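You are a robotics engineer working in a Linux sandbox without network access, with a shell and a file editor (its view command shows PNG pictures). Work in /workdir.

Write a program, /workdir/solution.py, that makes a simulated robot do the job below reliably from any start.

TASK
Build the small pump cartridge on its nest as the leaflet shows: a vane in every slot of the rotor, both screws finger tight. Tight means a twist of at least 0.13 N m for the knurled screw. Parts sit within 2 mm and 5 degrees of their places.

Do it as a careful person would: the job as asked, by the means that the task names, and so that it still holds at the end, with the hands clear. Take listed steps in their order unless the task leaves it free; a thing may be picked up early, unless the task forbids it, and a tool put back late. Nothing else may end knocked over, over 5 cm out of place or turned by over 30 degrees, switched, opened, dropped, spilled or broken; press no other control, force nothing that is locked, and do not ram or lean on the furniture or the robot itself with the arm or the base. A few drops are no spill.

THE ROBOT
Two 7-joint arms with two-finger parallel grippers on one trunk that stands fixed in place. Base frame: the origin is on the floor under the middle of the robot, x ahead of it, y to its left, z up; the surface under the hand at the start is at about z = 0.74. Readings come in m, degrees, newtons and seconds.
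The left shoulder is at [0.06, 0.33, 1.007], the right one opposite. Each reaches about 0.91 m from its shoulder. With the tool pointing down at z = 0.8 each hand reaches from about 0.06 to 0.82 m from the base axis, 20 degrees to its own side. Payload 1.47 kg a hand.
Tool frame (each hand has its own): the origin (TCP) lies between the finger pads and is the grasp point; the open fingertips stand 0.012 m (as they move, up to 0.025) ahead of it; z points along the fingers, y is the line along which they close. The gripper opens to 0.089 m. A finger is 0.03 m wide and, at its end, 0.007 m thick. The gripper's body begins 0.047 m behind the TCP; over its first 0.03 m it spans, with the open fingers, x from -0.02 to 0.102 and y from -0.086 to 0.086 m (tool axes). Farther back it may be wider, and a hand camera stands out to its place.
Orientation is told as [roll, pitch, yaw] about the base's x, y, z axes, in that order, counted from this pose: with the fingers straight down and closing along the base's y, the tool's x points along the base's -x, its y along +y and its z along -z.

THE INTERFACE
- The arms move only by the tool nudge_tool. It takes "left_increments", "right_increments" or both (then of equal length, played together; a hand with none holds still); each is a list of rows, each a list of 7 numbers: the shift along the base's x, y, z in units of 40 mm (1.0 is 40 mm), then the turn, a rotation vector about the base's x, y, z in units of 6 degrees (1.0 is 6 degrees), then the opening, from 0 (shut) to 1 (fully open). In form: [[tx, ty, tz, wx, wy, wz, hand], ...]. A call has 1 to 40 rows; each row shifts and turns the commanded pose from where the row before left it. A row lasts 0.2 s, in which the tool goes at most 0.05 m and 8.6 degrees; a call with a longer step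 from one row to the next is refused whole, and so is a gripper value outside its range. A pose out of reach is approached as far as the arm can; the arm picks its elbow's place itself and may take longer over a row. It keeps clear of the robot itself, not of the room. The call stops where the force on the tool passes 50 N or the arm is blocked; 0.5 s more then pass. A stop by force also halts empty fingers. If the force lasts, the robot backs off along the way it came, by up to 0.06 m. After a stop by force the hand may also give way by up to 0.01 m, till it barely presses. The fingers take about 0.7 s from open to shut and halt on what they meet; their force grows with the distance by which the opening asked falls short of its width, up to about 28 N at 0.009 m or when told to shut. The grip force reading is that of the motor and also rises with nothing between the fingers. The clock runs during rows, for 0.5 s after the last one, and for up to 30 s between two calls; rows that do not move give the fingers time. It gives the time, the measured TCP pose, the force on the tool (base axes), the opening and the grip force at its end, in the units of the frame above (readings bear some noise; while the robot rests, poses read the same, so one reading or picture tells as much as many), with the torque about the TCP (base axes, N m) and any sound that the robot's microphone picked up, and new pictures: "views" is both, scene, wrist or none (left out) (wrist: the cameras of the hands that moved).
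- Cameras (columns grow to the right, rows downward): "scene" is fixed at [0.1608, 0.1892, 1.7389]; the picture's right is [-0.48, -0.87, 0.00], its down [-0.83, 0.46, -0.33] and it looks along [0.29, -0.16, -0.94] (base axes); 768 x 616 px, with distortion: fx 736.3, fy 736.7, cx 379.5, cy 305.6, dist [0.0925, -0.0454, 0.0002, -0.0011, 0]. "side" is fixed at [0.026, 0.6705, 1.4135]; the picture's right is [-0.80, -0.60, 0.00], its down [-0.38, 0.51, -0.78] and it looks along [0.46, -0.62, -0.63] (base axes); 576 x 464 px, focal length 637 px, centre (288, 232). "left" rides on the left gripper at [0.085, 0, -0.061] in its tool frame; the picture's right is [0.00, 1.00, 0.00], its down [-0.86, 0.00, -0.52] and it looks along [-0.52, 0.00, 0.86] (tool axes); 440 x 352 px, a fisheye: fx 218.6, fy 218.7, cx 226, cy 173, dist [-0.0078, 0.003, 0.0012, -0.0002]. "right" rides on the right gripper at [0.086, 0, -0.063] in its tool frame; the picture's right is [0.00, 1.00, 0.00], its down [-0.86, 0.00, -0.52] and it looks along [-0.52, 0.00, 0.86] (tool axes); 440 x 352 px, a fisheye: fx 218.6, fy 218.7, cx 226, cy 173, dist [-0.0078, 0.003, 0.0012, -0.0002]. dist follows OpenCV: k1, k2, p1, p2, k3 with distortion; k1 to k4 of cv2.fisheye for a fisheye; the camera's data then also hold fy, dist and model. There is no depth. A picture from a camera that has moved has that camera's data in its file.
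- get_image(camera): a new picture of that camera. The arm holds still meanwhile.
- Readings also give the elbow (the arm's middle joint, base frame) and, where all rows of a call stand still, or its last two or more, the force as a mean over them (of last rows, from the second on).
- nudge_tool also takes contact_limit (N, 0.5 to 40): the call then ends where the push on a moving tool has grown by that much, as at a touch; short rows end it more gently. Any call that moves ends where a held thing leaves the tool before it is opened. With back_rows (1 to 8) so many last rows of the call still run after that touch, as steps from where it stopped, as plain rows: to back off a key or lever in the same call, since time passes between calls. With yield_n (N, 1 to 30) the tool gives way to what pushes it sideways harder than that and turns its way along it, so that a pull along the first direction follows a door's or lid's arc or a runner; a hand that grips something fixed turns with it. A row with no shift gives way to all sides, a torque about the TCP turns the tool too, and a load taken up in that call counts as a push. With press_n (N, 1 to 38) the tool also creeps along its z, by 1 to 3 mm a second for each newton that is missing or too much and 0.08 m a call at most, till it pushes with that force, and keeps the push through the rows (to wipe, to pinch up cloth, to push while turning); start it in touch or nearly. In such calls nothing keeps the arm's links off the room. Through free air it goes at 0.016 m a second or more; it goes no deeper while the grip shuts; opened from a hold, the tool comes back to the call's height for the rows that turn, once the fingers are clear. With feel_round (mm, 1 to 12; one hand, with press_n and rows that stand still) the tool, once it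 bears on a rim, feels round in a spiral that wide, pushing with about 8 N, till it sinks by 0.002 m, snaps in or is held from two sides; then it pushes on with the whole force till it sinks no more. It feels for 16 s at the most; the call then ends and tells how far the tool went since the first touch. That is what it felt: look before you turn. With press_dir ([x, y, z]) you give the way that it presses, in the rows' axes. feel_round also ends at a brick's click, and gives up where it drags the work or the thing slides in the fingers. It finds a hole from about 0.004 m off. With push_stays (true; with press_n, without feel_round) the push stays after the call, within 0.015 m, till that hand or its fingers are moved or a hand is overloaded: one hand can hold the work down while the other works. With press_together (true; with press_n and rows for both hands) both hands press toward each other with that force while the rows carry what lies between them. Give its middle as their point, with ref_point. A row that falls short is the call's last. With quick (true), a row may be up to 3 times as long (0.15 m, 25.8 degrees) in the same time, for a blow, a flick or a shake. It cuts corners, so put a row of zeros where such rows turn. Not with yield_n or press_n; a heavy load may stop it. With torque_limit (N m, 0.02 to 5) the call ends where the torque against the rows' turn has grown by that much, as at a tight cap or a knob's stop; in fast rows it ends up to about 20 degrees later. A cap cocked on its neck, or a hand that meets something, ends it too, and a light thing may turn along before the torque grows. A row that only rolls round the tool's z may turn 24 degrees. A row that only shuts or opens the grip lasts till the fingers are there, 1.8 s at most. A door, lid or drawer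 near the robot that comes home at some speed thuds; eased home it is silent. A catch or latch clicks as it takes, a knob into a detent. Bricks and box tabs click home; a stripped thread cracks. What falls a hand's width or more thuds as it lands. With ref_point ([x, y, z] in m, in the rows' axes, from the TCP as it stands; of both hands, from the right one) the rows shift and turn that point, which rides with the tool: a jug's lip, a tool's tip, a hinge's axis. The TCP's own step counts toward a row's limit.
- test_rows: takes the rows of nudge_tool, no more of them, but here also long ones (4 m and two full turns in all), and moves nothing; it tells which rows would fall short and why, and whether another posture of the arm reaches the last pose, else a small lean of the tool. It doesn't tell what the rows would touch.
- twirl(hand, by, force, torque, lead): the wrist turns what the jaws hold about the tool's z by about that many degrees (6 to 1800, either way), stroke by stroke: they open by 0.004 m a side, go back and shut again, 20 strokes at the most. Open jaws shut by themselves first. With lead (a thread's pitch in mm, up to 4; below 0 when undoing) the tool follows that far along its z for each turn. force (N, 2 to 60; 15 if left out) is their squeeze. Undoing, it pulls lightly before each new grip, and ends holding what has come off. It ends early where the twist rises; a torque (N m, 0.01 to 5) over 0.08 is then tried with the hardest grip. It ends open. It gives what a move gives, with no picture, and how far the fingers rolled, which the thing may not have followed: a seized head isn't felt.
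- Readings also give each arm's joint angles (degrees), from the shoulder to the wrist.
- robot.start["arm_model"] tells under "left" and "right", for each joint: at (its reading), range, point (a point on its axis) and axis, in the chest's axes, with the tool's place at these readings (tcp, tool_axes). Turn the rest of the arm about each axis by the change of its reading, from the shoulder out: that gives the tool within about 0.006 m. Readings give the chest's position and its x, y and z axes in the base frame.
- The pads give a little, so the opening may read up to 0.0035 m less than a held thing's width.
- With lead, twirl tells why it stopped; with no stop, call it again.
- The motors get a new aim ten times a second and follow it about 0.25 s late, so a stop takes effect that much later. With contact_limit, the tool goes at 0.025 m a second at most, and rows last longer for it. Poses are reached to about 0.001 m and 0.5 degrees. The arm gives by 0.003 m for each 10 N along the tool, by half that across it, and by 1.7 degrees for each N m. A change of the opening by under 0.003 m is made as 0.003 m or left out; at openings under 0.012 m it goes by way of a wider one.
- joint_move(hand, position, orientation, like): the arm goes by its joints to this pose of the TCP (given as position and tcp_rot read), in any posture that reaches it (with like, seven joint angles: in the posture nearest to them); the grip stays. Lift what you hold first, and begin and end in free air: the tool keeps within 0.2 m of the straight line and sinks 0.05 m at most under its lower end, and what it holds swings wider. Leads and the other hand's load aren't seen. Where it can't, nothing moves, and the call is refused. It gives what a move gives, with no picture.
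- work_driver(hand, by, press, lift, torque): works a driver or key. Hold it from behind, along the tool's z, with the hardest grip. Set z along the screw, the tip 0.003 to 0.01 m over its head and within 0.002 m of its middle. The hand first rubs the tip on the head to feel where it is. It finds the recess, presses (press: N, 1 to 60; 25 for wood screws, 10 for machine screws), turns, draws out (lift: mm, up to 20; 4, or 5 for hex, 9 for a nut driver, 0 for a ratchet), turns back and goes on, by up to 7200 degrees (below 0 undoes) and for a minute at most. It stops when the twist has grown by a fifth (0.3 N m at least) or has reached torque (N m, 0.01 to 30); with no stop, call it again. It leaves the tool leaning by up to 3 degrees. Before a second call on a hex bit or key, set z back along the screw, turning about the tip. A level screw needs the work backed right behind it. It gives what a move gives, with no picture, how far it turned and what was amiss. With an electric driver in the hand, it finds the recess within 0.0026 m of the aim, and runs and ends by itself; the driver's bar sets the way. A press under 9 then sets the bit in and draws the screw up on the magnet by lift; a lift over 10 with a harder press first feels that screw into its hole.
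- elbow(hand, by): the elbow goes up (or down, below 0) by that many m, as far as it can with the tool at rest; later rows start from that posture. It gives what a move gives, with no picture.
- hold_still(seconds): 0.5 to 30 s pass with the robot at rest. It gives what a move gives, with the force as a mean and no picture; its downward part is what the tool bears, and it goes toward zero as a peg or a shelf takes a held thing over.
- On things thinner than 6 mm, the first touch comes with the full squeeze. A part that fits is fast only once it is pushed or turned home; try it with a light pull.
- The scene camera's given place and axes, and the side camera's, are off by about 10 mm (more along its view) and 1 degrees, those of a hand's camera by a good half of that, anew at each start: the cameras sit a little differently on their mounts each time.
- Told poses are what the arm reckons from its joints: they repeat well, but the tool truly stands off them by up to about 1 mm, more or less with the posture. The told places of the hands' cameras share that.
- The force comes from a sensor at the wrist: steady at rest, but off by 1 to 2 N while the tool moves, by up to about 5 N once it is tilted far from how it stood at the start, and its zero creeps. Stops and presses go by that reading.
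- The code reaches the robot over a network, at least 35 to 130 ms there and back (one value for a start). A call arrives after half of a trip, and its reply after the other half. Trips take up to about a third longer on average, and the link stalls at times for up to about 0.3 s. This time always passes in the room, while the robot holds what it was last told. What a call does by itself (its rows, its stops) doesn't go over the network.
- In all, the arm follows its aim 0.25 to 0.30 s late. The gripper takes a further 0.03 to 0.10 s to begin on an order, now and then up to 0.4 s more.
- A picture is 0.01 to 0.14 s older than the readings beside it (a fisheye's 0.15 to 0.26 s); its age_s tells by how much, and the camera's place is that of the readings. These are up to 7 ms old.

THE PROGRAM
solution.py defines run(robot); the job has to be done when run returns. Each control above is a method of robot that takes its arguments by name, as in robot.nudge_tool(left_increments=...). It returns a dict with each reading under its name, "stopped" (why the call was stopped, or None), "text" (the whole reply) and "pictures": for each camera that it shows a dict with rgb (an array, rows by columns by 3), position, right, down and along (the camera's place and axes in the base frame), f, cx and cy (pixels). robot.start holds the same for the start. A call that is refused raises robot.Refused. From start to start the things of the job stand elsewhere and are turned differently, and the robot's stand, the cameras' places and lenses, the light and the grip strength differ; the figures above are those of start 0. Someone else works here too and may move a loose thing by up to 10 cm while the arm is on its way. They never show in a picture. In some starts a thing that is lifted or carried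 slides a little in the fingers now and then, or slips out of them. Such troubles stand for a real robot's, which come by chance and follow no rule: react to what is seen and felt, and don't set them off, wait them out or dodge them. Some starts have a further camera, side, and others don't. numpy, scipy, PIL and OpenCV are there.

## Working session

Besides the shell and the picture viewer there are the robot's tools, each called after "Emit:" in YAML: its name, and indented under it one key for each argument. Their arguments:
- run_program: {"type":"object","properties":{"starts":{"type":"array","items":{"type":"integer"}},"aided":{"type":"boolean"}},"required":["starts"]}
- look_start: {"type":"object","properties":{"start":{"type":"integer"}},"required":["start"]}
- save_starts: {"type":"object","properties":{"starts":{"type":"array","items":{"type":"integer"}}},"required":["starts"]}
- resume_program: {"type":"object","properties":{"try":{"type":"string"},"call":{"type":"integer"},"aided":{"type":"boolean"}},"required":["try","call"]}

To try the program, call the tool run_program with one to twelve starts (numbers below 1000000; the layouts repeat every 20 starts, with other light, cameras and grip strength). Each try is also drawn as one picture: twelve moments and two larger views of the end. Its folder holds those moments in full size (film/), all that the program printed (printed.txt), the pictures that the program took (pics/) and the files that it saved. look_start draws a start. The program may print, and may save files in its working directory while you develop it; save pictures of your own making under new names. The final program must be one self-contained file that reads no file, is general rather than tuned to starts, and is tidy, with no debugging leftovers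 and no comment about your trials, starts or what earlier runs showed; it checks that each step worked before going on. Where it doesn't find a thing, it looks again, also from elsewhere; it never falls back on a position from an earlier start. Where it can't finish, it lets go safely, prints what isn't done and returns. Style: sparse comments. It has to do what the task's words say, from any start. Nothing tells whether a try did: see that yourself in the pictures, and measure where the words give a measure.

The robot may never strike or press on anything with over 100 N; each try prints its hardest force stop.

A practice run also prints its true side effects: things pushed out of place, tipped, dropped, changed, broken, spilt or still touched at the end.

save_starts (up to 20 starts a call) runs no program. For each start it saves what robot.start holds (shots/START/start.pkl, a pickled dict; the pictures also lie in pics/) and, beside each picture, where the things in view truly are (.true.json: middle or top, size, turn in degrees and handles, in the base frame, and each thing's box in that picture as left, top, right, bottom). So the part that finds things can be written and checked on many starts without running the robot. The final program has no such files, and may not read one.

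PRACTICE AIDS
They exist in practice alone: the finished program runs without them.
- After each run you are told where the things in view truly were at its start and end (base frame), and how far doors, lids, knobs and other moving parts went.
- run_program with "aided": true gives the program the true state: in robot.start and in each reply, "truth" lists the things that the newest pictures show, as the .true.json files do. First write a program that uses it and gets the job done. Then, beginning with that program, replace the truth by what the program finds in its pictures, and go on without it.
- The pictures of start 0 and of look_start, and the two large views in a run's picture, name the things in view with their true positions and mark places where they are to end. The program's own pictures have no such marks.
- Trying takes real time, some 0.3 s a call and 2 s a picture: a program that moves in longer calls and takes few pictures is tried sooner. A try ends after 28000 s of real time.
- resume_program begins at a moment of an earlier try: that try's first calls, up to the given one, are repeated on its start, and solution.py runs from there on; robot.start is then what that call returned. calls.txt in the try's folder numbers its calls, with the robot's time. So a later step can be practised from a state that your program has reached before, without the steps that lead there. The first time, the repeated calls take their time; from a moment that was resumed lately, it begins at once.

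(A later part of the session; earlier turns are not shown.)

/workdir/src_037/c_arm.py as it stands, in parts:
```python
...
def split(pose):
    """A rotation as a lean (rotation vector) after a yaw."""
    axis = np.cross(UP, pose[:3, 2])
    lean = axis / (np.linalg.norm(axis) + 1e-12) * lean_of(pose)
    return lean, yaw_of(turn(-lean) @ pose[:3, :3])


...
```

Emit:
run_program:
  starts: [74,75,76,77,78,79,80,81,82,83,84,85]

```text
start 74: the program ran to its end; ended at 1113 s after 454 calls; force stops 0; side effects: none; picture: runs/037_start74/film.png
truly, at the start (base frame, m): outlet plate middle [0.729, -0.009, 0.75], turned -14.0 degrees; small cam ring middle [0.653, 0.215, 0.752], turned -75.0 degrees; slotted rotor middle [0.537, -0.064, 0.752], turned 9.0 degrees; small vane middle [0.511, -0.234, 0.757], turned 12.0 degrees; small vane middle [0.519, -0.267, 0.757], turned 12.0 degrees; small vane middle [0.526, -0.3, 0.757], turned 12.0 degrees; small vane middle [0.533, -0.333, 0.757], turned 12.0 degrees; small vane middle [0.541, -0.367, 0.757], turned 12.0 degrees; small vane middle [0.55, -0.225, 0.757], turned 12.0 degrees; small vane middle [0.558, -0.258, 0.757], turned 12.0 degrees; small vane middle [0.565, -0.292, 0.757], turned 12.0 degrees; small vane middle [0.572, -0.325, 0.757], turned 12.0 degrees; small vane middle [0.58, -0.358, 0.757], turned 12.0 degrees; inlet cover middle [0.608, 0.091, 0.753], turned -55.0 degrees; short dowel middle [0.734, -0.184, 0.771], turned -120.0 degrees; short dowel middle [0.713, -0.218, 0.771], turned -120.0 degrees
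truly, at the end (base frame, m): outlet plate middle [0.65, -0.05, 0.77], turned -90.0 degrees; small cam ring middle [0.65, -0.051, 0.792], turned -90.0 degrees; slotted rotor middle [0.65, -0.051, 0.792], turned 16.0 degrees; small vane middle [0.636, -0.067, 0.792], turned 52.0 degrees; small vane middle [0.651, -0.028, 0.792], turned 88.0 degrees; small vane middle [0.649, -0.072, 0.792], turned 88.0 degrees; small vane middle [0.662, -0.069, 0.792], turned -56.0 degrees; small vane middle [0.638, -0.033, 0.792], turned 124.0 degrees; small vane middle [0.671, -0.045, 0.792], turned 15.0 degrees; small vane middle [0.629, -0.056, 0.792], turned 16.0 degrees; small vane middle [0.67, -0.058, 0.792], turned -20.0 degrees; small vane middle [0.629, -0.043, 0.792], turned -20.0 degrees; small vane middle [0.663, -0.034, 0.792], turned 52.0 degrees; inlet cover middle [0.651, -0.05, 0.817], turned -90.0 degrees; short dowel middle [0.686, -0.05, 0.798], turned 180.0 degrees; short dowel middle [0.615, -0.05, 0.797], turned -9.0 degrees
The cartridge is built and both screws are tight.

start 75: the program ran to its end; ended at 1240 s after 509 calls; force stops 0; side effects: none; picture: runs/037_start75/film.png
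truly, at the start (base frame, m): outlet plate middle [0.501, 0.146, 0.75], turned 93.0 degrees; small cam ring middle [0.726, 0.446, 0.752], turned -166.0 degrees; slotted rotor middle [0.623, 0.267, 0.752], turned -54.0 degrees; small vane middle [0.536, 0.03, 0.757], turned -7.0 degrees; small vane middle [0.532, -0.003, 0.757], turned -7.0 degrees; small vane middle [0.528, -0.037, 0.757], turned -7.0 degrees; small vane middle [0.523, -0.071, 0.757], turned -7.0 degrees; small vane middle [0.519, -0.105, 0.757], turned -7.0 degrees; small vane middle [0.576, 0.025, 0.757], turned -7.0 degrees; small vane middle [0.572, -0.008, 0.757], turned -7.0 degrees; small vane middle [0.567, -0.042, 0.757], turned -7.0 degrees; small vane middle [0.563, -0.076, 0.757], turned -7.0 degrees; small vane middle [0.559, -0.11, 0.757], turned -7.0 degrees; inlet cover middle [0.739, 0.205, 0.753], turned -60.0 degrees; short dowel middle [0.756, -0.036, 0.771], turned -124.0 degrees; short dowel middle [0.733, -0.069, 0.771], turned -124.0 degrees
truly, at the end (base frame, m): outlet plate middle [0.65, 0.1, 0.77], turned 88.0 degrees; small cam ring middle [0.65, 0.1, 0.792], turned 89.0 degrees; slotted rotor middle [0.65, 0.1, 0.792], turned -54.0 degrees; small vane middle [0.638, 0.083, 0.792], turned 54.0 degrees; small vane middle [0.671, 0.093, 0.792], turned -18.0 degrees; small vane middle [0.63, 0.107, 0.792], turned -18.0 degrees; small vane middle [0.63, 0.093, 0.792], turned 18.0 degrees; small vane middle [0.671, 0.107, 0.792], turned 19.0 degrees; small vane middle [0.637, 0.118, 0.792], turned -53.0 degrees; small vane middle [0.663, 0.083, 0.792], turned -54.0 degrees; small vane middle [0.65, 0.077, 0.792], turned 90.0 degrees; small vane middle [0.65, 0.122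, 0.792], turned 91.0 degrees; small vane middle [0.662, 0.118, 0.792], turned 55.0 degrees; inlet cover middle [0.65, 0.1, 0.817], turned -92.0 degrees; short dowel middle [0.614, 0.101, 0.798], turned -153.0 degrees; short dowel middle [0.685, 0.099, 0.797], turned -120.0 degrees
The cartridge is built and both screws are tight.

start 76: the program ran to its end; ended at 1147 s after 482 calls; force stops 1, the hardest at 50 N; side effects: none; picture: runs/037_start76/film.png
truly, at the start (base frame, m): outlet plate middle [0.436, 0.164, 0.75], turned 51.0 degrees; small cam ring middle [0.45, 0.049, 0.752], turned 2.0 degrees; slotted rotor middle [0.424, 0.275, 0.752], turned -84.0 degrees; small vane middle [0.484, -0.054, 0.757], turned -4.0 degrees; small vane middle [0.482, -0.088, 0.757], turned -4.0 degrees; small vane middle [0.48, -0.122, 0.757], turned -4.0 degrees; small vane middle [0.477, -0.156, 0.757], turned -4.0 degrees; small vane middle [0.475, -0.19, 0.757], turned -4.0 degrees; small vane middle [0.524, -0.057, 0.757], turned -4.0 degrees; small vane middle [0.522, -0.091, 0.757], turned -4.0 degrees; small vane middle [0.519, -0.125, 0.757], turned -4.0 degrees; small vane middle [0.517, -0.159, 0.757], turned -4.0 degrees; small vane middle [0.515, -0.193, 0.757], turned -4.0 degrees; inlet cover middle [0.587, 0.246, 0.753], turned -90.0 degrees; short dowel middle [0.653, -0.105, 0.771], turned -82.0 degrees; short dowel middle [0.659, -0.144, 0.771], turned -82.0 degrees
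truly, at the end (base frame, m): outlet plate middle [0.55, 0.05, 0.77], turned 89.0 degrees; small cam ring middle [0.55, 0.05, 0.792], turned -91.0 degrees; slotted rotor middle [0.55, 0.05, 0.792], turned -91.0 degrees; small vane middle [0.563, 0.067, 0.792], turned 53.0 degrees; small vane middle [0.571, 0.043, 0.792], turned -20.0 degrees; small vane middle [0.53, 0.057, 0.792], turned -19.0 degrees; small vane middle [0.57, 0.056, 0.792], turned 17.0 degrees; small vane middle [0.562, 0.033, 0.792], turned -56.0 degrees; small vane middle [0.549, 0.029, 0.792], turned 88.0 degrees; small vane middle [0.538, 0.068, 0.792], turned -56.0 degrees; small vane middle [0.551, 0.072, 0.792], turned 88.0 degrees; small vane middle [0.537, 0.033, 0.792], turned 52.0 degrees; inlet cover middle [0.55, 0.05, 0.817], turned -92.0 degrees; short dowel middle [0.515, 0.051, 0.797], turned -20.0 degrees; short dowel middle [0.585, 0.049, 0.798], turned -2.0 degrees; knurled screw middle [0.526, 0.075, 0.81], turned -125.0 degrees
The cartridge is built and both screws are tight.

start 77: the program ran to its end; ended at 1252 s after 490 calls; force stops 0; side effects: none; picture: runs/037_start77/film.png
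truly, at the start (base frame, m): outlet plate middle [0.592, 0.197, 0.75], turned -92.0 degrees; small cam ring middle [0.431, 0.191, 0.752], turned -119.0 degrees; slotted rotor middle [0.656, 0.068, 0.752], turned 57.0 degrees; small vane middle [0.462, -0.042, 0.757], turned -12.0 degrees; small vane middle [0.455, -0.076, 0.757], turned -12.0 degrees; small vane middle [0.448, -0.109, 0.757], turned -12.0 degrees; small vane middle [0.441, -0.142, 0.757], turned -12.0 degrees; small vane middle [0.433, -0.175, 0.757], turned -12.0 degrees; small vane middle [0.501, -0.051, 0.757], turned -12.0 degrees; small vane middle [0.494, -0.084, 0.757], turned -12.0 degrees; small vane middle [0.487, -0.117, 0.757], turned -12.0 degrees; small vane middle [0.48, -0.15, 0.757], turned -12.0 degrees; small vane middle [0.472, -0.184, 0.757], turned -12.0 degrees; inlet cover middle [0.554, 0.38, 0.753], turned 161.0 degrees; short dowel middle [0.593, -0.091, 0.771], turned -101.0 degrees; short dowel middle [0.585, -0.13, 0.771], turned -101.0 degrees
truly, at the end (base frame, m): outlet plate middle [0.55, 0.099, 0.77], turned -90.0 degrees; small cam ring middle [0.55, 0.099, 0.792], turned -89.0 degrees; slotted rotor middle [0.55, 0.1, 0.792], turned 53.0 degrees; small vane middle [0.57, 0.093, 0.792], turned -19.0 degrees; small vane middle [0.537, 0.082, 0.792], turned 53.0 degrees; small vane middle [0.573, 0.106, 0.792], turned 17.0 degrees; small vane middle [0.53, 0.094, 0.792], turned 17.0 degrees; small vane middle [0.53, 0.106, 0.792], turned -19.0 degrees; small vane middle [0.563, 0.081, 0.792], turned -55.0 degrees; small vane middle [0.55, 0.078, 0.792], turned 89.0 degrees; small vane middle [0.538, 0.117, 0.792], turned -56.0 degrees; small vane middle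 [0.551, 0.121, 0.792], turned 88.0 degrees; small vane middle [0.563, 0.117, 0.792], turned 52.0 degrees; inlet cover middle [0.551, 0.099, 0.817], turned 90.0 degrees; short dowel middle [0.515, 0.099, 0.797], turned -30.0 degrees; short dowel middle [0.586, 0.1, 0.797], turned 2.0 degrees
The cartridge is built and both screws are tight.

start 78: the program ran to its end; ended at 1086 s after 463 calls; force stops 0; side effects: none; picture: runs/037_start78/film.png
truly, at the start (base frame, m): outlet plate middle [0.433, -0.031, 0.75], turned 14.0 degrees; small cam ring middle [0.657, 0.296, 0.752], turned -53.0 degrees; slotted rotor middle [0.648, 0.135, 0.752], turned -57.0 degrees; small vane middle [0.431, -0.16, 0.757], turned -9.0 degrees; small vane middle [0.426, -0.193, 0.757], turned -9.0 degrees; small vane middle [0.42, -0.227, 0.757], turned -9.0 degrees; small vane middle [0.415, -0.26, 0.757], turned -9.0 degrees; small vane middle [0.41, -0.294, 0.757], turned -9.0 degrees; small vane middle [0.471, -0.166, 0.757], turned -9.0 degrees; small vane middle [0.465, -0.199, 0.757], turned -9.0 degrees; small vane middle [0.46, -0.233, 0.757], turned -9.0 degrees; small vane middle [0.454, -0.267, 0.757], turned -9.0 degrees; small vane middle [0.449, -0.3, 0.757], turned -9.0 degrees; inlet cover middle [0.512, 0.116, 0.753], turned 85.0 degrees; short dowel middle [0.646, -0.026, 0.771], turned -80.0 degrees; short dowel middle [0.654, -0.066, 0.771], turned -80.0 degrees
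truly, at the end (base frame, m): outlet plate middle [0.55, 0.0, 0.77], turned 89.0 degrees; small cam ring middle [0.55, 0.0, 0.792], turned -91.0 degrees; slotted rotor middle [0.55, 0.0, 0.792], turned -90.0 degrees; small vane middle [0.535, -0.02, 0.792], turned 54.0 degrees; small vane middle [0.571, -0.007, 0.792], turned -19.0 degrees; small vane middle [0.529, 0.007, 0.792], turned -19.0 degrees; small vane middle [0.57, 0.007, 0.792], turned 18.0 degrees; small vane middle [0.53, -0.007, 0.792], turned 18.0 degrees; small vane middle [0.538, 0.017, 0.792], turned -55.0 degrees; small vane middle [0.563, -0.018, 0.792], turned -54.0 degrees; small vane middle [0.55, -0.023, 0.792], turned 90.0 degrees; small vane middle [0.55, 0.022, 0.792], turned 88.0 degrees; small vane middle [0.563, 0.018, 0.792], turned 53.0 degrees; inlet cover middle [0.549, 0.0, 0.817], turned 89.0 degrees; short dowel middle [0.514, 0.0, 0.798], turned -31.0 degrees; short dowel middle [0.585, -0.001, 0.797], turned -1.0 degrees
The cartridge is built and both screws are tight.

start 79: the program ran to its end; ended at 1124 s after 459 calls; force stops 0; side effects: none; picture: runs/037_start79/film.png
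truly, at the start (base frame, m): outlet plate middle [0.36, 0.062, 0.75], turned 85.0 degrees; small cam ring middle [0.381, 0.211, 0.752], turned 34.0 degrees; slotted rotor middle [0.553, 0.187, 0.752], turned 29.0 degrees; small vane middle [0.453, -0.111, 0.757], turned 0.0 degrees; small vane middle [0.453, -0.145, 0.757], turned 0.0 degrees; small vane middle [0.453, -0.179, 0.757], turned 0.0 degrees; small vane middle [0.454, -0.213, 0.757], turned 0.0 degrees; small vane middle [0.454, -0.247, 0.757], turned 0.0 degrees; small vane middle [0.493, -0.111, 0.757], turned 0.0 degrees; small vane middle [0.493, -0.145, 0.757], turned 0.0 degrees; small vane middle [0.493, -0.179, 0.757], turned 0.0 degrees; small vane middle [0.494, -0.213, 0.757], turned 0.0 degrees; small vane middle [0.494, -0.247, 0.757], turned 0.0 degrees; inlet cover middle [0.584, 0.304, 0.753], turned -94.0 degrees; short dowel middle [0.595, 0.001, 0.771], turned -108.0 degrees; short dowel middle [0.583, -0.037, 0.771], turned -108.0 degrees
truly, at the end (base frame, m): outlet plate middle [0.5, 0.05, 0.77], turned 88.0 degrees; small cam ring middle [0.5, 0.05, 0.792], turned 88.0 degrees; slotted rotor middle [0.5, 0.049, 0.792], turned 15.0 degrees; small vane middle [0.501, 0.072, 0.792], turned 88.0 degrees; small vane middle [0.486, 0.033, 0.792], turned 51.0 degrees; small vane middle [0.499, 0.028, 0.792], turned 87.0 degrees; small vane middle [0.512, 0.031, 0.792], turned -57.0 degrees; small vane middle [0.488, 0.067, 0.792], turned -57.0 degrees; small vane middle [0.522, 0.056, 0.792], turned 16.0 degrees; small vane middle [0.52, 0.042, 0.792], turned -22.0 degrees; small vane middle [0.479, 0.044, 0.792], turned 15.0 degrees; small vane middle [0.48, 0.057, 0.792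], turned -21.0 degrees; small vane middle [0.513, 0.066, 0.792], turned 51.0 degrees; inlet cover middle [0.5, 0.05, 0.817], turned -92.0 degrees; short dowel middle [0.464, 0.051, 0.798], turned 136.0 degrees; short dowel middle [0.535, 0.049, 0.797], turned 177.0 degrees
The cartridge is built and both screws are tight.

start 80: the program ran to its end; ended at 1086 s after 443 calls; force stops 0; side effects: none; picture: runs/037_start80/film.png
truly, at the start (base frame, m): outlet plate middle [0.439, 0.147, 0.75], turned -46.0 degrees; small cam ring middle [0.578, 0.389, 0.752], turned 142.0 degrees; slotted rotor middle [0.582, -0.06, 0.752], turned 71.0 degrees; small vane middle [0.412, -0.025, 0.757], turned -28.0 degrees; small vane middle [0.396, -0.055, 0.757], turned -28.0 degrees; small vane middle [0.38, -0.085, 0.757], turned -28.0 degrees; small vane middle [0.364, -0.115, 0.757], turned -28.0 degrees; small vane middle [0.348, -0.145, 0.757], turned -28.0 degrees; small vane middle [0.447, -0.044, 0.757], turned -28.0 degrees; small vane middle [0.431, -0.074, 0.757], turned -28.0 degrees; small vane middle [0.415, -0.104, 0.757], turned -28.0 degrees; small vane middle [0.399, -0.134, 0.757], turned -28.0 degrees; small vane middle [0.383, -0.164, 0.757], turned -28.0 degrees; inlet cover middle [0.587, 0.235, 0.753], turned -130.0 degrees; short dowel middle [0.531, -0.146, 0.771], turned -76.0 degrees; short dowel middle [0.541, -0.185, 0.771], turned -76.0 degrees
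truly, at the end (base frame, m): outlet plate middle [0.5, 0.049, 0.77], turned -90.0 degrees; small cam ring middle [0.5, 0.049, 0.792], turned 89.0 degrees; slotted rotor middle [0.5, 0.05, 0.792], turned 89.0 degrees; small vane middle [0.486, 0.031, 0.792], turned 53.0 degrees; small vane middle [0.521, 0.042, 0.792], turned -19.0 degrees; small vane middle [0.479, 0.057, 0.792], turned -19.0 degrees; small vane middle [0.521, 0.056, 0.792], turned 17.0 degrees; small vane middle [0.479, 0.043, 0.792], turned 18.0 degrees; small vane middle [0.488, 0.067, 0.792], turned -55.0 degrees; small vane middle [0.513, 0.032, 0.792], turned -55.0 degrees; small vane middle [0.5, 0.028, 0.792], turned -91.0 degrees; small vane middle [0.501, 0.071, 0.792], turned -91.0 degrees; small vane middle [0.513, 0.067, 0.792], turned 53.0 degrees; inlet cover middle [0.5, 0.049, 0.817], turned -90.0 degrees; short dowel middle [0.465, 0.05, 0.798], turned -33.0 degrees; short dowel middle [0.535, 0.049, 0.797], turned 0.0 degrees
The cartridge is built and both screws are tight.

start 81: the program ran to its end; ended at 1076 s after 440 calls; force stops 0; side effects: none; picture: runs/037_start81/film.png
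truly, at the start (base frame, m): outlet plate middle [0.603, -0.002, 0.75], turned 171.0 degrees; small cam ring middle [0.373, -0.066, 0.752], turned -1.0 degrees; slotted rotor middle [0.563, 0.124, 0.752], turned -102.0 degrees; small vane middle [0.391, -0.155, 0.757], turned -13.0 degrees; small vane middle [0.384, -0.188, 0.757], turned -13.0 degrees; small vane middle [0.376, -0.221, 0.757], turned -13.0 degrees; small vane middle [0.369, -0.254, 0.757], turned -13.0 degrees; small vane middle [0.361, -0.287, 0.757], turned -13.0 degrees; small vane middle [0.43, -0.163, 0.757], turned -13.0 degrees; small vane middle [0.423, -0.197, 0.757], turned -13.0 degrees; small vane middle [0.415, -0.23, 0.757], turned -13.0 degrees; small vane middle [0.408, -0.263, 0.757], turned -13.0 degrees; small vane middle [0.4, -0.296, 0.757], turned -13.0 degrees; inlet cover middle [0.458, 0.204, 0.753], turned 93.0 degrees; short dowel middle [0.601, -0.104, 0.771], turned -115.0 degrees; short dowel middle [0.584, -0.14, 0.771], turned -115.0 degrees
truly, at the end (base frame, m): outlet plate middle [0.5, -0.001, 0.77], turned -89.0 degrees; small cam ring middle [0.5, 0.0, 0.792], turned -89.0 degrees; slotted rotor middle [0.5, 0.0, 0.792], turned -90.0 degrees; small vane middle [0.487, -0.018, 0.792], turned 55.0 degrees; small vane middle [0.479, 0.007, 0.792], turned -18.0 degrees; small vane middle [0.479, -0.007, 0.792], turned 18.0 degrees; small vane middle [0.521, -0.007, 0.792], turned -18.0 degrees; small vane middle [0.52, 0.006, 0.792], turned 18.0 degrees; small vane middle [0.512, -0.017, 0.792], turned -54.0 degrees; small vane middle [0.5, -0.022, 0.792], turned 90.0 degrees; small vane middle [0.487, 0.017, 0.792], turned -54.0 degrees; small vane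 middle [0.5, 0.023, 0.792], turned 90.0 degrees; small vane middle [0.512, 0.017, 0.792], turned 54.0 degrees; inlet cover middle [0.5, -0.001, 0.817], turned 90.0 degrees; short dowel middle [0.535, 0.0, 0.797], turned 180.0 degrees; short dowel middle [0.464, -0.001, 0.797], turned 0.0 degrees
The cartridge is built and both screws are tight.

start 82: the program ran to its end; ended at 1246 s after 538 calls; force stops 0; side effects: none; picture: runs/037_start82/film.png
truly, at the start (base frame, m): outlet plate middle [0.694, 0.096, 0.75], turned -153.0 degrees; small cam ring middle [0.484, 0.252, 0.752], turned 72.0 degrees; slotted rotor middle [0.508, 0.069, 0.752], turned 98.0 degrees; small vane middle [0.487, -0.042, 0.757], turned -15.0 degrees; small vane middle [0.478, -0.075, 0.757], turned -15.0 degrees; small vane middle [0.469, -0.108, 0.757], turned -15.0 degrees; small vane middle [0.46, -0.14, 0.757], turned -15.0 degrees; small vane middle [0.451, -0.173, 0.757], turned -15.0 degrees; small vane middle [0.525, -0.052, 0.757], turned -15.0 degrees; small vane middle [0.516, -0.085, 0.757], turned -15.0 degrees; small vane middle [0.508, -0.118, 0.757], turned -15.0 degrees; small vane middle [0.499, -0.151, 0.757], turned -15.0 degrees; small vane middle [0.49, -0.184, 0.757], turned -15.0 degrees; inlet cover middle [0.625, 0.36, 0.753], turned 166.0 degrees; short dowel middle [0.612, -0.065, 0.771], turned -88.0 degrees; short dowel middle [0.613, -0.105, 0.771], turned -88.0 degrees
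truly, at the end (base frame, m): outlet plate middle [0.6, 0.1, 0.77], turned -90.0 degrees; small cam ring middle [0.6, 0.1, 0.792], turned 90.0 degrees; slotted rotor middle [0.6, 0.1, 0.792], turned 89.0 degrees; small vane middle [0.621, 0.093, 0.792], turned -20.0 degrees; small vane middle [0.587, 0.083, 0.792], turned 52.0 degrees; small vane middle [0.621, 0.106, 0.792], turned 17.0 degrees; small vane middle [0.58, 0.107, 0.792], turned -19.0 degrees; small vane middle [0.58, 0.094, 0.792], turned 18.0 degrees; small vane middle [0.588, 0.117, 0.792], turned -55.0 degrees; small vane middle [0.613, 0.082, 0.792], turned -55.0 degrees; small vane middle [0.6, 0.078, 0.792], turned 89.0 degrees; small vane middle [0.601, 0.122, 0.792], turned 89.0 degrees; small vane middle [0.614, 0.118, 0.792], turned 53.0 degrees; inlet cover middle [0.601, 0.1, 0.817], turned 90.0 degrees; short dowel middle [0.565, 0.1, 0.797], turned -24.0 degrees; short dowel middle [0.636, 0.099, 0.797], turned 1.0 degrees
The cartridge is built and both screws are tight.

start 83: the program ran to its end; ended at 1146 s after 491 calls; force stops 0; side effects: none; picture: runs/037_start83/film.png
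truly, at the start (base frame, m): outlet plate middle [0.453, 0.114, 0.75], turned -148.0 degrees; small cam ring middle [0.672, 0.435, 0.752], turned -93.0 degrees; slotted rotor middle [0.67, -0.104, 0.752], turned 150.0 degrees; small vane middle [0.39, -0.036, 0.757], turned 11.0 degrees; small vane middle [0.397, -0.069, 0.757], turned 11.0 degrees; small vane middle [0.403, -0.103, 0.757], turned 11.0 degrees; small vane middle [0.409, -0.136, 0.757], turned 11.0 degrees; small vane middle [0.416, -0.169, 0.757], turned 11.0 degrees; small vane middle [0.429, -0.028, 0.757], turned 11.0 degrees; small vane middle [0.436, -0.062, 0.757], turned 11.0 degrees; small vane middle [0.442, -0.095, 0.757], turned 11.0 degrees; small vane middle [0.449, -0.129, 0.757], turned 11.0 degrees; small vane middle [0.455, -0.162, 0.757], turned 11.0 degrees; inlet cover middle [0.645, 0.153, 0.753], turned 31.0 degrees; short dowel middle [0.544, -0.096, 0.771], turned -79.0 degrees; short dowel middle [0.551, -0.136, 0.771], turned -79.0 degrees
truly, at the end (base frame, m): outlet plate middle [0.55, 0.099, 0.77], turned -90.0 degrees; small cam ring middle [0.55, 0.1, 0.792], turned -89.0 degrees; slotted rotor middle [0.55, 0.1, 0.792], turned 162.0 degrees; small vane middle [0.563, 0.117, 0.792], turned 54.0 degrees; small vane middle [0.55, 0.122, 0.792], turned 90.0 degrees; small vane middle [0.55, 0.078, 0.792], turned 90.0 degrees; small vane middle [0.563, 0.082, 0.792], turned -54.0 degrees; small vane middle [0.537, 0.118, 0.792], turned -54.0 degrees; small vane middle [0.529, 0.093, 0.792], turned -162.0 degrees; small vane middle [0.57, 0.107, 0.792], turned 18.0 degrees; small vane middle [0.53, 0.107, 0.792], turned -18.0 degrees; small vane middle [0.571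, 0.093, 0.792], turned -18.0 degrees; small vane middle [0.537, 0.082, 0.792], turned 54.0 degrees; inlet cover middle [0.55, 0.099, 0.817], turned 91.0 degrees; short dowel middle [0.515, 0.099, 0.797], turned -29.0 degrees; short dowel middle [0.586, 0.1, 0.797], turned 1.0 degrees
The cartridge is built and both screws are tight.

start 84: the program ran to its end; ended at 1136 s after 484 calls; force stops 0; side effects: none; picture: runs/037_start84/film.png
truly, at the start (base frame, m): outlet plate middle [0.676, 0.41, 0.75], turned -60.0 degrees; small cam ring middle [0.535, 0.366, 0.752], turned 56.0 degrees; slotted rotor middle [0.501, 0.093, 0.752], turned 118.0 degrees; small vane middle [0.576, -0.108, 0.757], turned -27.0 degrees; small vane middle [0.561, -0.138, 0.757], turned -27.0 degrees; small vane middle [0.545, -0.169, 0.757], turned -27.0 degrees; small vane middle [0.53, -0.199, 0.757], turned -27.0 degrees; small vane middle [0.514, -0.229, 0.757], turned -27.0 degrees; small vane middle [0.612, -0.126, 0.757], turned -27.0 degrees; small vane middle [0.596, -0.157, 0.757], turned -27.0 degrees; small vane middle [0.581, -0.187, 0.757], turned -27.0 degrees; small vane middle [0.565, -0.217, 0.757], turned -27.0 degrees; small vane middle [0.55, -0.247, 0.757], turned -27.0 degrees; inlet cover middle [0.523, 0.2, 0.753], turned -85.0 degrees; short dowel middle [0.711, 0.001, 0.771], turned -103.0 degrees; short dowel middle [0.702, -0.038, 0.771], turned -103.0 degrees
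truly, at the end (base frame, m): outlet plate middle [0.6, 0.05, 0.77], turned -91.0 degrees; small cam ring middle [0.6, 0.049, 0.792], turned 90.0 degrees; slotted rotor middle [0.6, 0.05, 0.792], turned 125.0 degrees; small vane middle [0.58, 0.056, 0.792], turned -19.0 degrees; small vane middle [0.613, 0.067, 0.792], turned 53.0 degrees; small vane middle [0.579, 0.043, 0.792], turned 17.0 degrees; small vane middle [0.621, 0.042, 0.792], turned -19.0 degrees; small vane middle [0.612, 0.031, 0.792], turned -55.0 degrees; small vane middle [0.587, 0.067, 0.792], turned -54.0 degrees; small vane middle [0.599, 0.028, 0.792], turned -91.0 degrees; small vane middle [0.587, 0.032, 0.792], turned 53.0 degrees; small vane middle [0.6, 0.071, 0.792], turned -91.0 degrees; inlet cover middle [0.6, 0.049, 0.817], turned -91.0 degrees; short dowel middle [0.636, 0.049, 0.797], turned -92.0 degrees; short dowel middle [0.565, 0.05, 0.797], turned 3.0 degrees; knurled screw middle [0.624, 0.025, 0.81], turned -156.0 degrees
The cartridge is built and both screws are tight.

start 85: the program ran to its end; ended at 1166 s after 480 calls; force stops 0; side effects: none; picture: runs/037_start85/film.png
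truly, at the start (base frame, m): outlet plate middle [0.587, 0.167, 0.75], turned -97.0 degrees; small cam ring middle [0.516, 0.385, 0.752], turned -107.0 degrees; slotted rotor middle [0.759, 0.097, 0.752], turned 96.0 degrees; small vane middle [0.561, -0.038, 0.757], turned -18.0 degrees; small vane middle [0.55, -0.07, 0.757], turned -18.0 degrees; small vane middle [0.54, -0.103, 0.757], turned -18.0 degrees; small vane middle [0.53, -0.135, 0.757], turned -18.0 degrees; small vane middle [0.52, -0.167, 0.757], turned -18.0 degrees; small vane middle [0.599, -0.05, 0.757], turned -18.0 degrees; small vane middle [0.589, -0.082, 0.757], turned -18.0 degrees; small vane middle [0.578, -0.115, 0.757], turned -18.0 degrees; small vane middle [0.568, -0.147, 0.757], turned -18.0 degrees; small vane middle [0.558, -0.18, 0.757], turned -18.0 degrees; inlet cover middle [0.687, 0.323, 0.753], turned -50.0 degrees; short dowel middle [0.683, -0.057, 0.771], turned -62.0 degrees; short dowel middle [0.702, -0.093, 0.771], turned -62.0 degrees
truly, at the end (base frame, m): outlet plate middle [0.65, 0.049, 0.77], turned -91.0 degrees; small cam ring middle [0.65, 0.049, 0.792], turned -91.0 degrees; slotted rotor middle [0.65, 0.05, 0.792], turned 88.0 degrees; small vane middle [0.63, 0.057, 0.792], turned -20.0 degrees; small vane middle [0.663, 0.066, 0.792], turned 52.0 degrees; small vane middle [0.671, 0.042, 0.792], turned -19.0 degrees; small vane middle [0.629, 0.043, 0.792], turned 16.0 degrees; small vane middle [0.67, 0.055, 0.792], turned 18.0 degrees; small vane middle [0.663, 0.031, 0.792], turned -56.0 degrees; small vane middle [0.649, 0.028, 0.792], turned -92.0 degrees; small vane middle [0.638, 0.067, 0.792], turned -56.0 degrees; small vane middle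 [0.651, 0.071, 0.792], turned 88.0 degrees; small vane middle [0.637, 0.032, 0.792], turned 52.0 degrees; inlet cover middle [0.651, 0.049, 0.817], turned -91.0 degrees; short dowel middle [0.615, 0.05, 0.798], turned -22.0 degrees; short dowel middle [0.686, 0.049, 0.797], turned -3.0 degrees
The cartridge is built and both screws are tight.
```

```bash
cd /workdir; grep -n -i "50 N\|force" runs/037_start76/calls.txt | head; head -5 runs/037_start76/calls.txt; ls runs/037_start78/pics | wc -l; ls runs/037_start78/pics | grep png | tr '\n' ' '; ls dev
```

```text
1 2.8 s joint_move
2 5.9 s joint_move
3 8.4 s joint_move
4 11.0 s nudge_tool
5 11.1 s get_image
150
000_left.png 000_right.png 000_scene.png 000_side.png 006_left.png 009_left.png 011_left.png 014_left.png 019_right.png 022_right.png 024_right.png 027_right.png 031_right.png 034_right.png 036_right.png 039_right.png 042_right.png 044_right.png 047_right.png 053_left.png 056_left.png 058_left.png 061_left.png 063_left.png 066_left.png 068_left.png 071_left.png 077_left.png 080_left.png 095_left.png 100_right.png 103_right.png 110_right.png 123_right.png 125_right.png 132_right.png 148_right.png 153_left.png 159_left.png 161_left.png 175_left.png 177_left.png 183_left.png 185_left.png 196_left.png 198_left.png 200_left.png 207_left.png 216_left.png 233_left.png 239_left.png 253_left.png 259_left.png 281_right.png 287_right.png 302_right.png 309_right.png 324_right.png 331_right.png 343_right.png 350_right.png 363_right.png 370_right.png 378_right.png 385_right.png 397_right.png 403_right.png 417_right.png 422_right.png 424_right.png 433_right.png 435_right.png 441_right.png 453_right.png 459_right.png a1.py
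a2.py
a3.py
a4.py
a5.py
base.py
bench.py
build.sh
calls.py
cam.py
cases.py
cmp.py
det.py
dow.py
drops.py
drops2.py
e1.py
ev.sh
evl.sh
evs.py
final.py
final_025.py
final_031.py
final_034.py
final_037.py
full.py
hard.txt
harness.py
joints.py
lib.py
logs.py
m1.py
m2.py
m3.py
m3b.py
m4.py
m5.py
mc.py
mc.sh
meas.py
mkset.py
mkset2.py
mont.py
n1.py
pv.py
q.pkl
q19.pkl
q2.pkl
q3.pkl
q3b.pkl
r1.py
r2.py
r3.py
r4.py
r5.py
r6.py
r7.py
rot.py
set
sheet.py
show.py
sl2.py
slides.py
slots.py
stress.py
sv.py
svy.py
svy2.py
svy3.py
svy4.py
svy5.py
t1.py
t2.py
t3.py
t4.py
t5.py
tab.py
tr.py
tri.py
v
v1.py
vr.pkl
vr.py
vr2.pkl
vr2.py
w1.py
w10.py
w11.py
w2.py
w3.py
w4.py
w5.py
w6.py
w7.py
w8.py
w9.py
x1.py
x2.py
x3.py
x4.py
x5.py
x6.py
x7.py
x8.py
y1.py
y2.py
z1.py
```

```bash
cd /workdir; python3 - <<'P'
import cv2,numpy as np
ns='200_left 216_left 239_left 259_left 287_right 309_right 331_right 350_right 370_right 385_right'.split()
ims=[]
for n in ns:
    im=cv2.imread(f'runs/037_start78/pics/{n}.png')
    c=cv2.resize(im[110:260,150:300],None,fx=2.4,fy=2.4,interpolation=cv2.INTER_CUBIC)
    cv2.putText(c,n,(5,18),0,0.6,(0,255,255),2); ims.append(c)
cv2.imwrite('dev/v/m78.png',np.vstack([np.hstack(ims[:5]),np.hstack(ims[5:])]))
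P
sed -n 186,262p runs/037_start78/calls.txt | tr '\n' ';'; echo; cat runs/037_start76/printed.txt; cat runs/037_start76/calls.txt | awk '{d=$2-p; p=$2; printf "%s:%s(%.1f) ", $1, substr($4,1,3), d}' | cut -c1-7000
```

```text
186 367.4 s get_image;187 369.3 s nudge_tool;188 370.3 s nudge_tool;189 371.2 s nudge_tool;190 372.2 s nudge_tool;191 373.2 s nudge_tool;192 375.6 s nudge_tool;193 376.4 s nudge_tool;194 377.2 s nudge_tool;195 379.9 s nudge_tool;196 381.3 s nudge_tool;197 382.9 s nudge_tool;198 384.1 s nudge_tool;199 386.3 s nudge_tool;200 389.8 s nudge_tool;201 389.9 s get_image;202 391.3 s nudge_tool;203 393.5 s nudge_tool;204 395.0 s nudge_tool;205 397.0 s nudge_tool;206 400.6 s nudge_tool;207 400.6 s get_image;208 402.4 s nudge_tool;209 403.4 s nudge_tool;210 404.4 s nudge_tool;211 405.4 s nudge_tool;212 407.8 s nudge_tool;213 409.8 s nudge_tool;214 410.6 s nudge_tool;215 412.0 s nudge_tool;216 413.4 s nudge_tool;217 414.6 s nudge_tool;218 416.8 s nudge_tool;219 420.3 s nudge_tool;220 420.3 s get_image;221 421.7 s nudge_tool;222 423.9 s nudge_tool;223 425.3 s nudge_tool;224 427.3 s nudge_tool;225 431.7 s nudge_tool;226 431.7 s get_image;227 433.6 s nudge_tool;228 434.5 s nudge_tool;229 435.5 s nudge_tool;230 436.5 s nudge_tool;231 437.5 s nudge_tool;232 438.5 s nudge_tool;233 440.9 s nudge_tool;234 442.3 s nudge_tool;235 444.4 s nudge_tool;236 445.4 s nudge_tool;237 446.4 s nudge_tool;238 447.4 s nudge_tool;239 448.8 s nudge_tool;240 450.0 s nudge_tool;241 452.2 s nudge_tool;242 453.6 s nudge_tool;243 457.8 s joint_move;244 460.9 s joint_move;245 463.2 s nudge_tool;246 463.3 s get_image;247 464.7 s nudge_tool;248 466.9 s nudge_tool;249 468.3 s nudge_tool;250 470.3 s nudge_tool;251 474.7 s nudge_tool;252 474.8 s get_image;253 476.4 s nudge_tool;254 477.4 s nudge_tool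;255 478.3 s nudge_tool;256 480.7 s nudge_tool;257 482.1 s nudge_tool;258 483.5 s nudge_tool;259 485.7 s nudge_tool;260 486.7 s nudge_tool;261 487.7 s nudge_tool;262 489.1 s nudge_tool;
The cartridge is built and both screws are tight.
1:joi(2.8) 2:joi(3.1) 3:joi(2.5) 4:nud(2.6) 5:get(0.1) 6:nud(6.2) 7:get(0.1) 8:nud(3.0) 9:get(0.1) 10:nud(6.2) 11:get(0.1) 12:joi(2.6) 13:joi(2.5) 14:nud(1.8) 15:get(0.1) 16:nud(6.2) 17:get(0.1) 18:nud(3.0) 19:get(0.1) 20:nud(6.2) 21:get(0.1) 22:joi(20.6) 23:nud(1.4) 24:get(0.1) 25:nud(4.7) 26:get(0.1) 27:nud(4.5) 28:get(0.1) 29:nud(5.3) 30:get(0.0) 31:nud(5.3) 32:get(0.1) 33:nud(3.8) 34:get(0.1) 35:nud(3.8) 36:get(0.1) 37:nud(2.9) 38:joi(2.4) 39:joi(3.3) 40:nud(2.1) 41:get(0.1) 42:nud(5.0) 43:get(0.1) 44:nud(4.1) 45:get(0.1) 46:nud(5.2) 47:get(0.1) 48:nud(4.9) 49:get(0.1) 50:nud(4.0) 51:get(0.1) 52:nud(3.8) 53:get(0.1) 54:nud(17.2) 55:get(0.1) 56:nud(1.6) 57:nud(1.0) 58:nud(1.0) 59:nud(1.0) 60:nud(1.0) 61:nud(1.0) 62:nud(0.9) 63:nud(2.0) 64:nud(1.7) 65:nud(1.6) 66:get(0.1) 67:nud(3.4) 68:get(0.1) 69:nud(1.6) 70:nud(1.0) 71:nud(1.0) 72:nud(1.0) 73:nud(1.0) 74:nud(2.4) 75:nud(4.6) 76:nud(2.0) 77:nud(1.4) 78:nud(2.2) 79:get(0.1) 80:nud(1.6) 81:joi(2.9) 82:joi(2.3) 83:nud(2.2) 84:get(0.1) 85:nud(4.1) 86:get(0.1) 87:nud(1.4) 88:nud(3.0) 89:nud(1.4) 90:nud(2.2) 91:nud(3.6) 92:get(0.1) 93:nud(1.2) 94:nud(2.0) 95:nud(1.5) 96:nud(1.3) 97:nud(1.0) 98:nud(1.7) 99:nud(0.9) 100:nud(1.0) 101:nud(1.0) 102:nud(1.0) 103:nud(1.0) 104:nud(1.0) 105:nud(2.4) 106:nud(0.8) 107:nud(1.6) 108:nud(1.8) 109:nud(2.4) 110:get(0.1) 111:nud(3.7) 112:get(0.1) 113:nud(1.4) 114:nud(3.0) 115:nud(1.6) 116:nud(2.2) 117:nud(4.0) 118:get(0.1) 119:nud(0.8) 120:nud(3.4) 121:nud(1.5) 122:nud(1.5) 123:nud(1.0) 124:nud(1.5) 125:nud(1.0) 126:nud(2.4) 127:nud(0.8) 128:nud(1.6) 129:nud(1.4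) 130:nud(2.6) 131:get(0.1) 132:nud(6.2) 133:get(0.1) 134:nud(1.5) 135:nud(2.6) 136:nud(1.4) 137:nud(1.6) 138:get(0.1) 139:nud(4.9) 140:get(0.1) 141:nud(1.6) 142:nud(1.0) 143:nud(1.0) 144:nud(1.0) 145:nud(2.4) 146:nud(4.6) 147:nud(1.0) 148:nud(2.1) 149:nud(1.4) 150:nud(2.4) 151:get(0.1) 152:nud(1.6) 153:joi(3.2) 154:joi(3.7) 155:nud(2.4) 156:get(0.1) 157:nud(1.4) 158:nud(2.0) 159:nud(1.4) 160:nud(1.6) 161:get(0.1) 162:nud(4.0) 163:get(0.1) 164:nud(1.6) 165:nud(1.0) 166:nud(1.0) 167:nud(1.8) 168:nud(1.6) 169:nud(1.4) 170:nud(1.4) 171:nud(1.3) 172:nud(2.2) 173:get(0.1) 174:nud(4.0) 175:get(0.1) 176:nud(3.2) 177:get(0.1) 178:nud(1.4) 179:nud(2.2) 180:nud(1.4) 181:nud(2.0) 182:nud(3.2) 183:get(0.1) 184:nud(1.6) 185:nud(1.0) 186:nud(1.0) 187:nud(1.0) 188:nud(2.4) 189:nud(1.8) 190:nud(0.8) 191:nud(1.2) 192:nud(1.4) 193:nud(1.4) 194:nud(1.2) 195:nud(2.2) 196:nud(3.5) 197:get(0.1) 198:nud(1.4) 199:nud(2.2) 200:nud(1.4) 201:nud(2.0) 202:nud(4.2) 203:get(0.1) 204:nud(1.8) 205:nud(2.4) 206:nud(1.4) 207:nud(2.1) 208:nud(1.0) 209:nud(1.0) 210:nud(1.4) 211:nud(1.2) 212:nud(2.2) 213:nud(4.7) 214:get(0.1) 215:nud(1.4) 216:nud(2.2) 217:nud(1.4) 218:nud(2.0) 219:nud(3.4) 220:get(0.1) 221:nud(1.6) 222:nud(1.0) 223:nud(2.4) 224:nud(2.1) 225:nud(1.9) 226:nud(1.4) 227:nud(1.4) 228:get(0.0) 229:nud(1.9) 230:nud(0.9) 231:nud(1.0) 232:nud(1.0) 233:nud(1.0) 234:nud(1.0) 235:nud(1.0) 236:nud(2.2) 237:nud(1.9) 238:nud(2.0) 239:nud(3.1) 240:nud(1.4) 241:nud(1.4) 242:nud(1.2) 243:nud(2.2) 244:nud(3.7) 245:get(0.1) 246:nud(1.4) 247:nud(2.2) 248:nud(1.4) 249:nud(2.0) 250:nud(4.2) 251:get(0.1) 252:nud(1.9) 253:nud(1.0) 254:nud(1.0) 255:nud(0.9) 256:nud(1.0) 257:nud(1.1) 258:nud(1.0) 259:nud(2.3) 260:nud(1.5) 261:nud(1.8) 262:nud(1.0) 263:nud(0.9) 264:nud(1.4) 265:nud(1.2) 266:nud(2.2) 267:nud(4.7) 268:get(0.1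) 269:nud(1.4) 270:nud(2.3) 271:nud(1.4) 272:nud(2.0) 273:nud(3.8) 274:get(0.1) 275:nud(1.6) 276:nud(1.0) 277:nud(1.0) 278:nud(2.4) 279:nud(1.2) 280:nud(2.3) 281:nud(1.0) 282:nud(1.0) 283:nud(1.4) 284:nud(1.2) 285:nud(2.2) 286:nud(3.6) 287:get(0.1) 288:nud(1.5) 289:nud(2.2) 290:nud(1.4) 291:nud(2.0) 292:nud(3.2) 293:get(0.1) 294:nud(1.6) 295:nud(1.0) 296:nud(1.0) 297:nud(1.0) 298:nud(1.0) 299:nud(2.4) 300:nud(1.4) 301:nud(1.4) 302:nud(2.4) 303:nud(1.1) 304:nud(0.9) 305:nud(1.5) 306:nud(1.1) 307:nud(2.2) 308:nud(3.9) 309:get(0.1) 310:nud(1.4) 311:nud(2.2) 312:nud(1.4) 313:nud(2.0) 314:nud(3.2) 315:get(0.1) 316:nud(1.8) 317:nud(1.0) 318:nud(2.4) 319:nud(1.4) 320:nud(1.4) 321:nud(1.2) 322:nud(2.2) 323:nud(3.3) 324:get(0.0) 325:nud(1.5) 326:nud(2.2) 327:nud(1.4) 328:nud(2.0) 329:nud(3.4) 330:get(0.1) 331:nud(1.6) 332:nud(1.0) 333:nud(1.0) 334:nud(1.0) 335:nud(2.4) 336:nud(1.3) 337:nud(1.4) 338:nud(1.3) 339:nud(2.1) 340:nud(3.5) 341:get(0.1) 342:nud(1.4) 343:nud(2.2) 344:nud(1.4) 345:nud(2.0) 346:nud(3.8) 347:get(0.1) 348:nud(1.8) 349:nud(1.0) 350:nud(1.0) 351:nud(2.4) 352:nud(1.4) 353:nud(2.3) 354:nud(1.0) 355:nud(1.0) 356:nud(1.4) 357:nud(1.2) 358:nud(2.2) 359:nud(3.7) 360:get(0.0) 361:nud(1.5) 362:nud(2.3) 363:nud(1.4) 364:nud(2.0) 365:nud(3.8) 366:get(0.1) 367:nud(1.8) 368:nud(2.2) 369:nud(1.4) 370:nud(2.0) 371:nud(1.0) 372:nud(1.0) 373:nud(1.4) 374:nud(1.2) 375:nud(2.2) 376:nud(3.5) 377:get(0.1) 378:nud(1.7) 379:nud(2.0) 380:nud(1.5) 381:nud(1.9) 382:nud(2.8) 383:nud(5.0) 384:get(0.1) 385:nud(4.0) 386:get(0.1) 387:nud(4.0) 388:get(0.1) 389:nud(4.1) 390:get(0.1) 391:nud(21.0) 392:get(0.1) 393:nud(1.7) 394:nud(2.1) 395:nud(1.4) 396:nud(1.6) 397:get(0.1) 398:nud(3.6) 399:get(0.1) 400:nud(1.9) 401:nud(1.0) 402:nud(2.3) 403:nud(2.3) 404:nud(1.0) 405:nud(1.0) 406:nud(0.9) 407:nud(1.8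) 408:nud(1.4) 409:nud(2.2) 410:get(0.1) 411:nud(1.6) 412:joi(3.2) 413:joi(4.5) 414:nud(2.3) 415:get(0.0) 416:nud(1.5) 417:nud(2.4) 418:nud(1.4) 419:nud(2.2) 420:nud(4.1) 421:get(0.1) 422:nud(1.7) 423:nud(1.0) 424:nud(2.3) 425:nud(3.9) 426:nud(1.6) 427:nud(1.8) 428:nud(2.4) 429:nud(3.8) 430:get(0.0) 431:nud(1.5) 432:nud(2.4) 433:nud(1.4) 434:nud(2.1) 435:nud(4.0) 436:get(0.1) 437:nud(1.7) 438:nud(1.0) 439:nud(0.9) 440:nud(1.1) 441:nud(1.0) 442:nud(2.4) 443:nud(3.8) 444:nud(1.9) 445:nud(1.4) 446:nud(2.4) 447:nud(2.2) 448:nud(2.6) 449:twi(59.3) 450:nud(1.0) 451:nud(1.6) 452:nud(5.8) 453:nud(2.6) 454:twi(63.0) 455:nud(1.0) 456:nud(1.6) 457:nud(2.8) 458:nud(4.1) 459:nud(1.4) 460:nud(2.2) 461:nud(2.6) 462:twi(59.7) 463:nud(1.0) 464:nud(1.6) 465:nud(6.0) 466:nud(2.6) 467:twi(55.3) 468:nud(1.0) 469:nud(1.6) 470:nud(2.6) 471:nud(4.4) 472:nud(1.4) 473:nud(2.2) 474:nud(2.6) 475:twi(11.3) 476:nud(1.0) 477:nud(1.5) 478:nud(1.8) 479:nud(4.4) 480:nud(1.4) 481:nud(1.4) 482:joi(3.2) 
```

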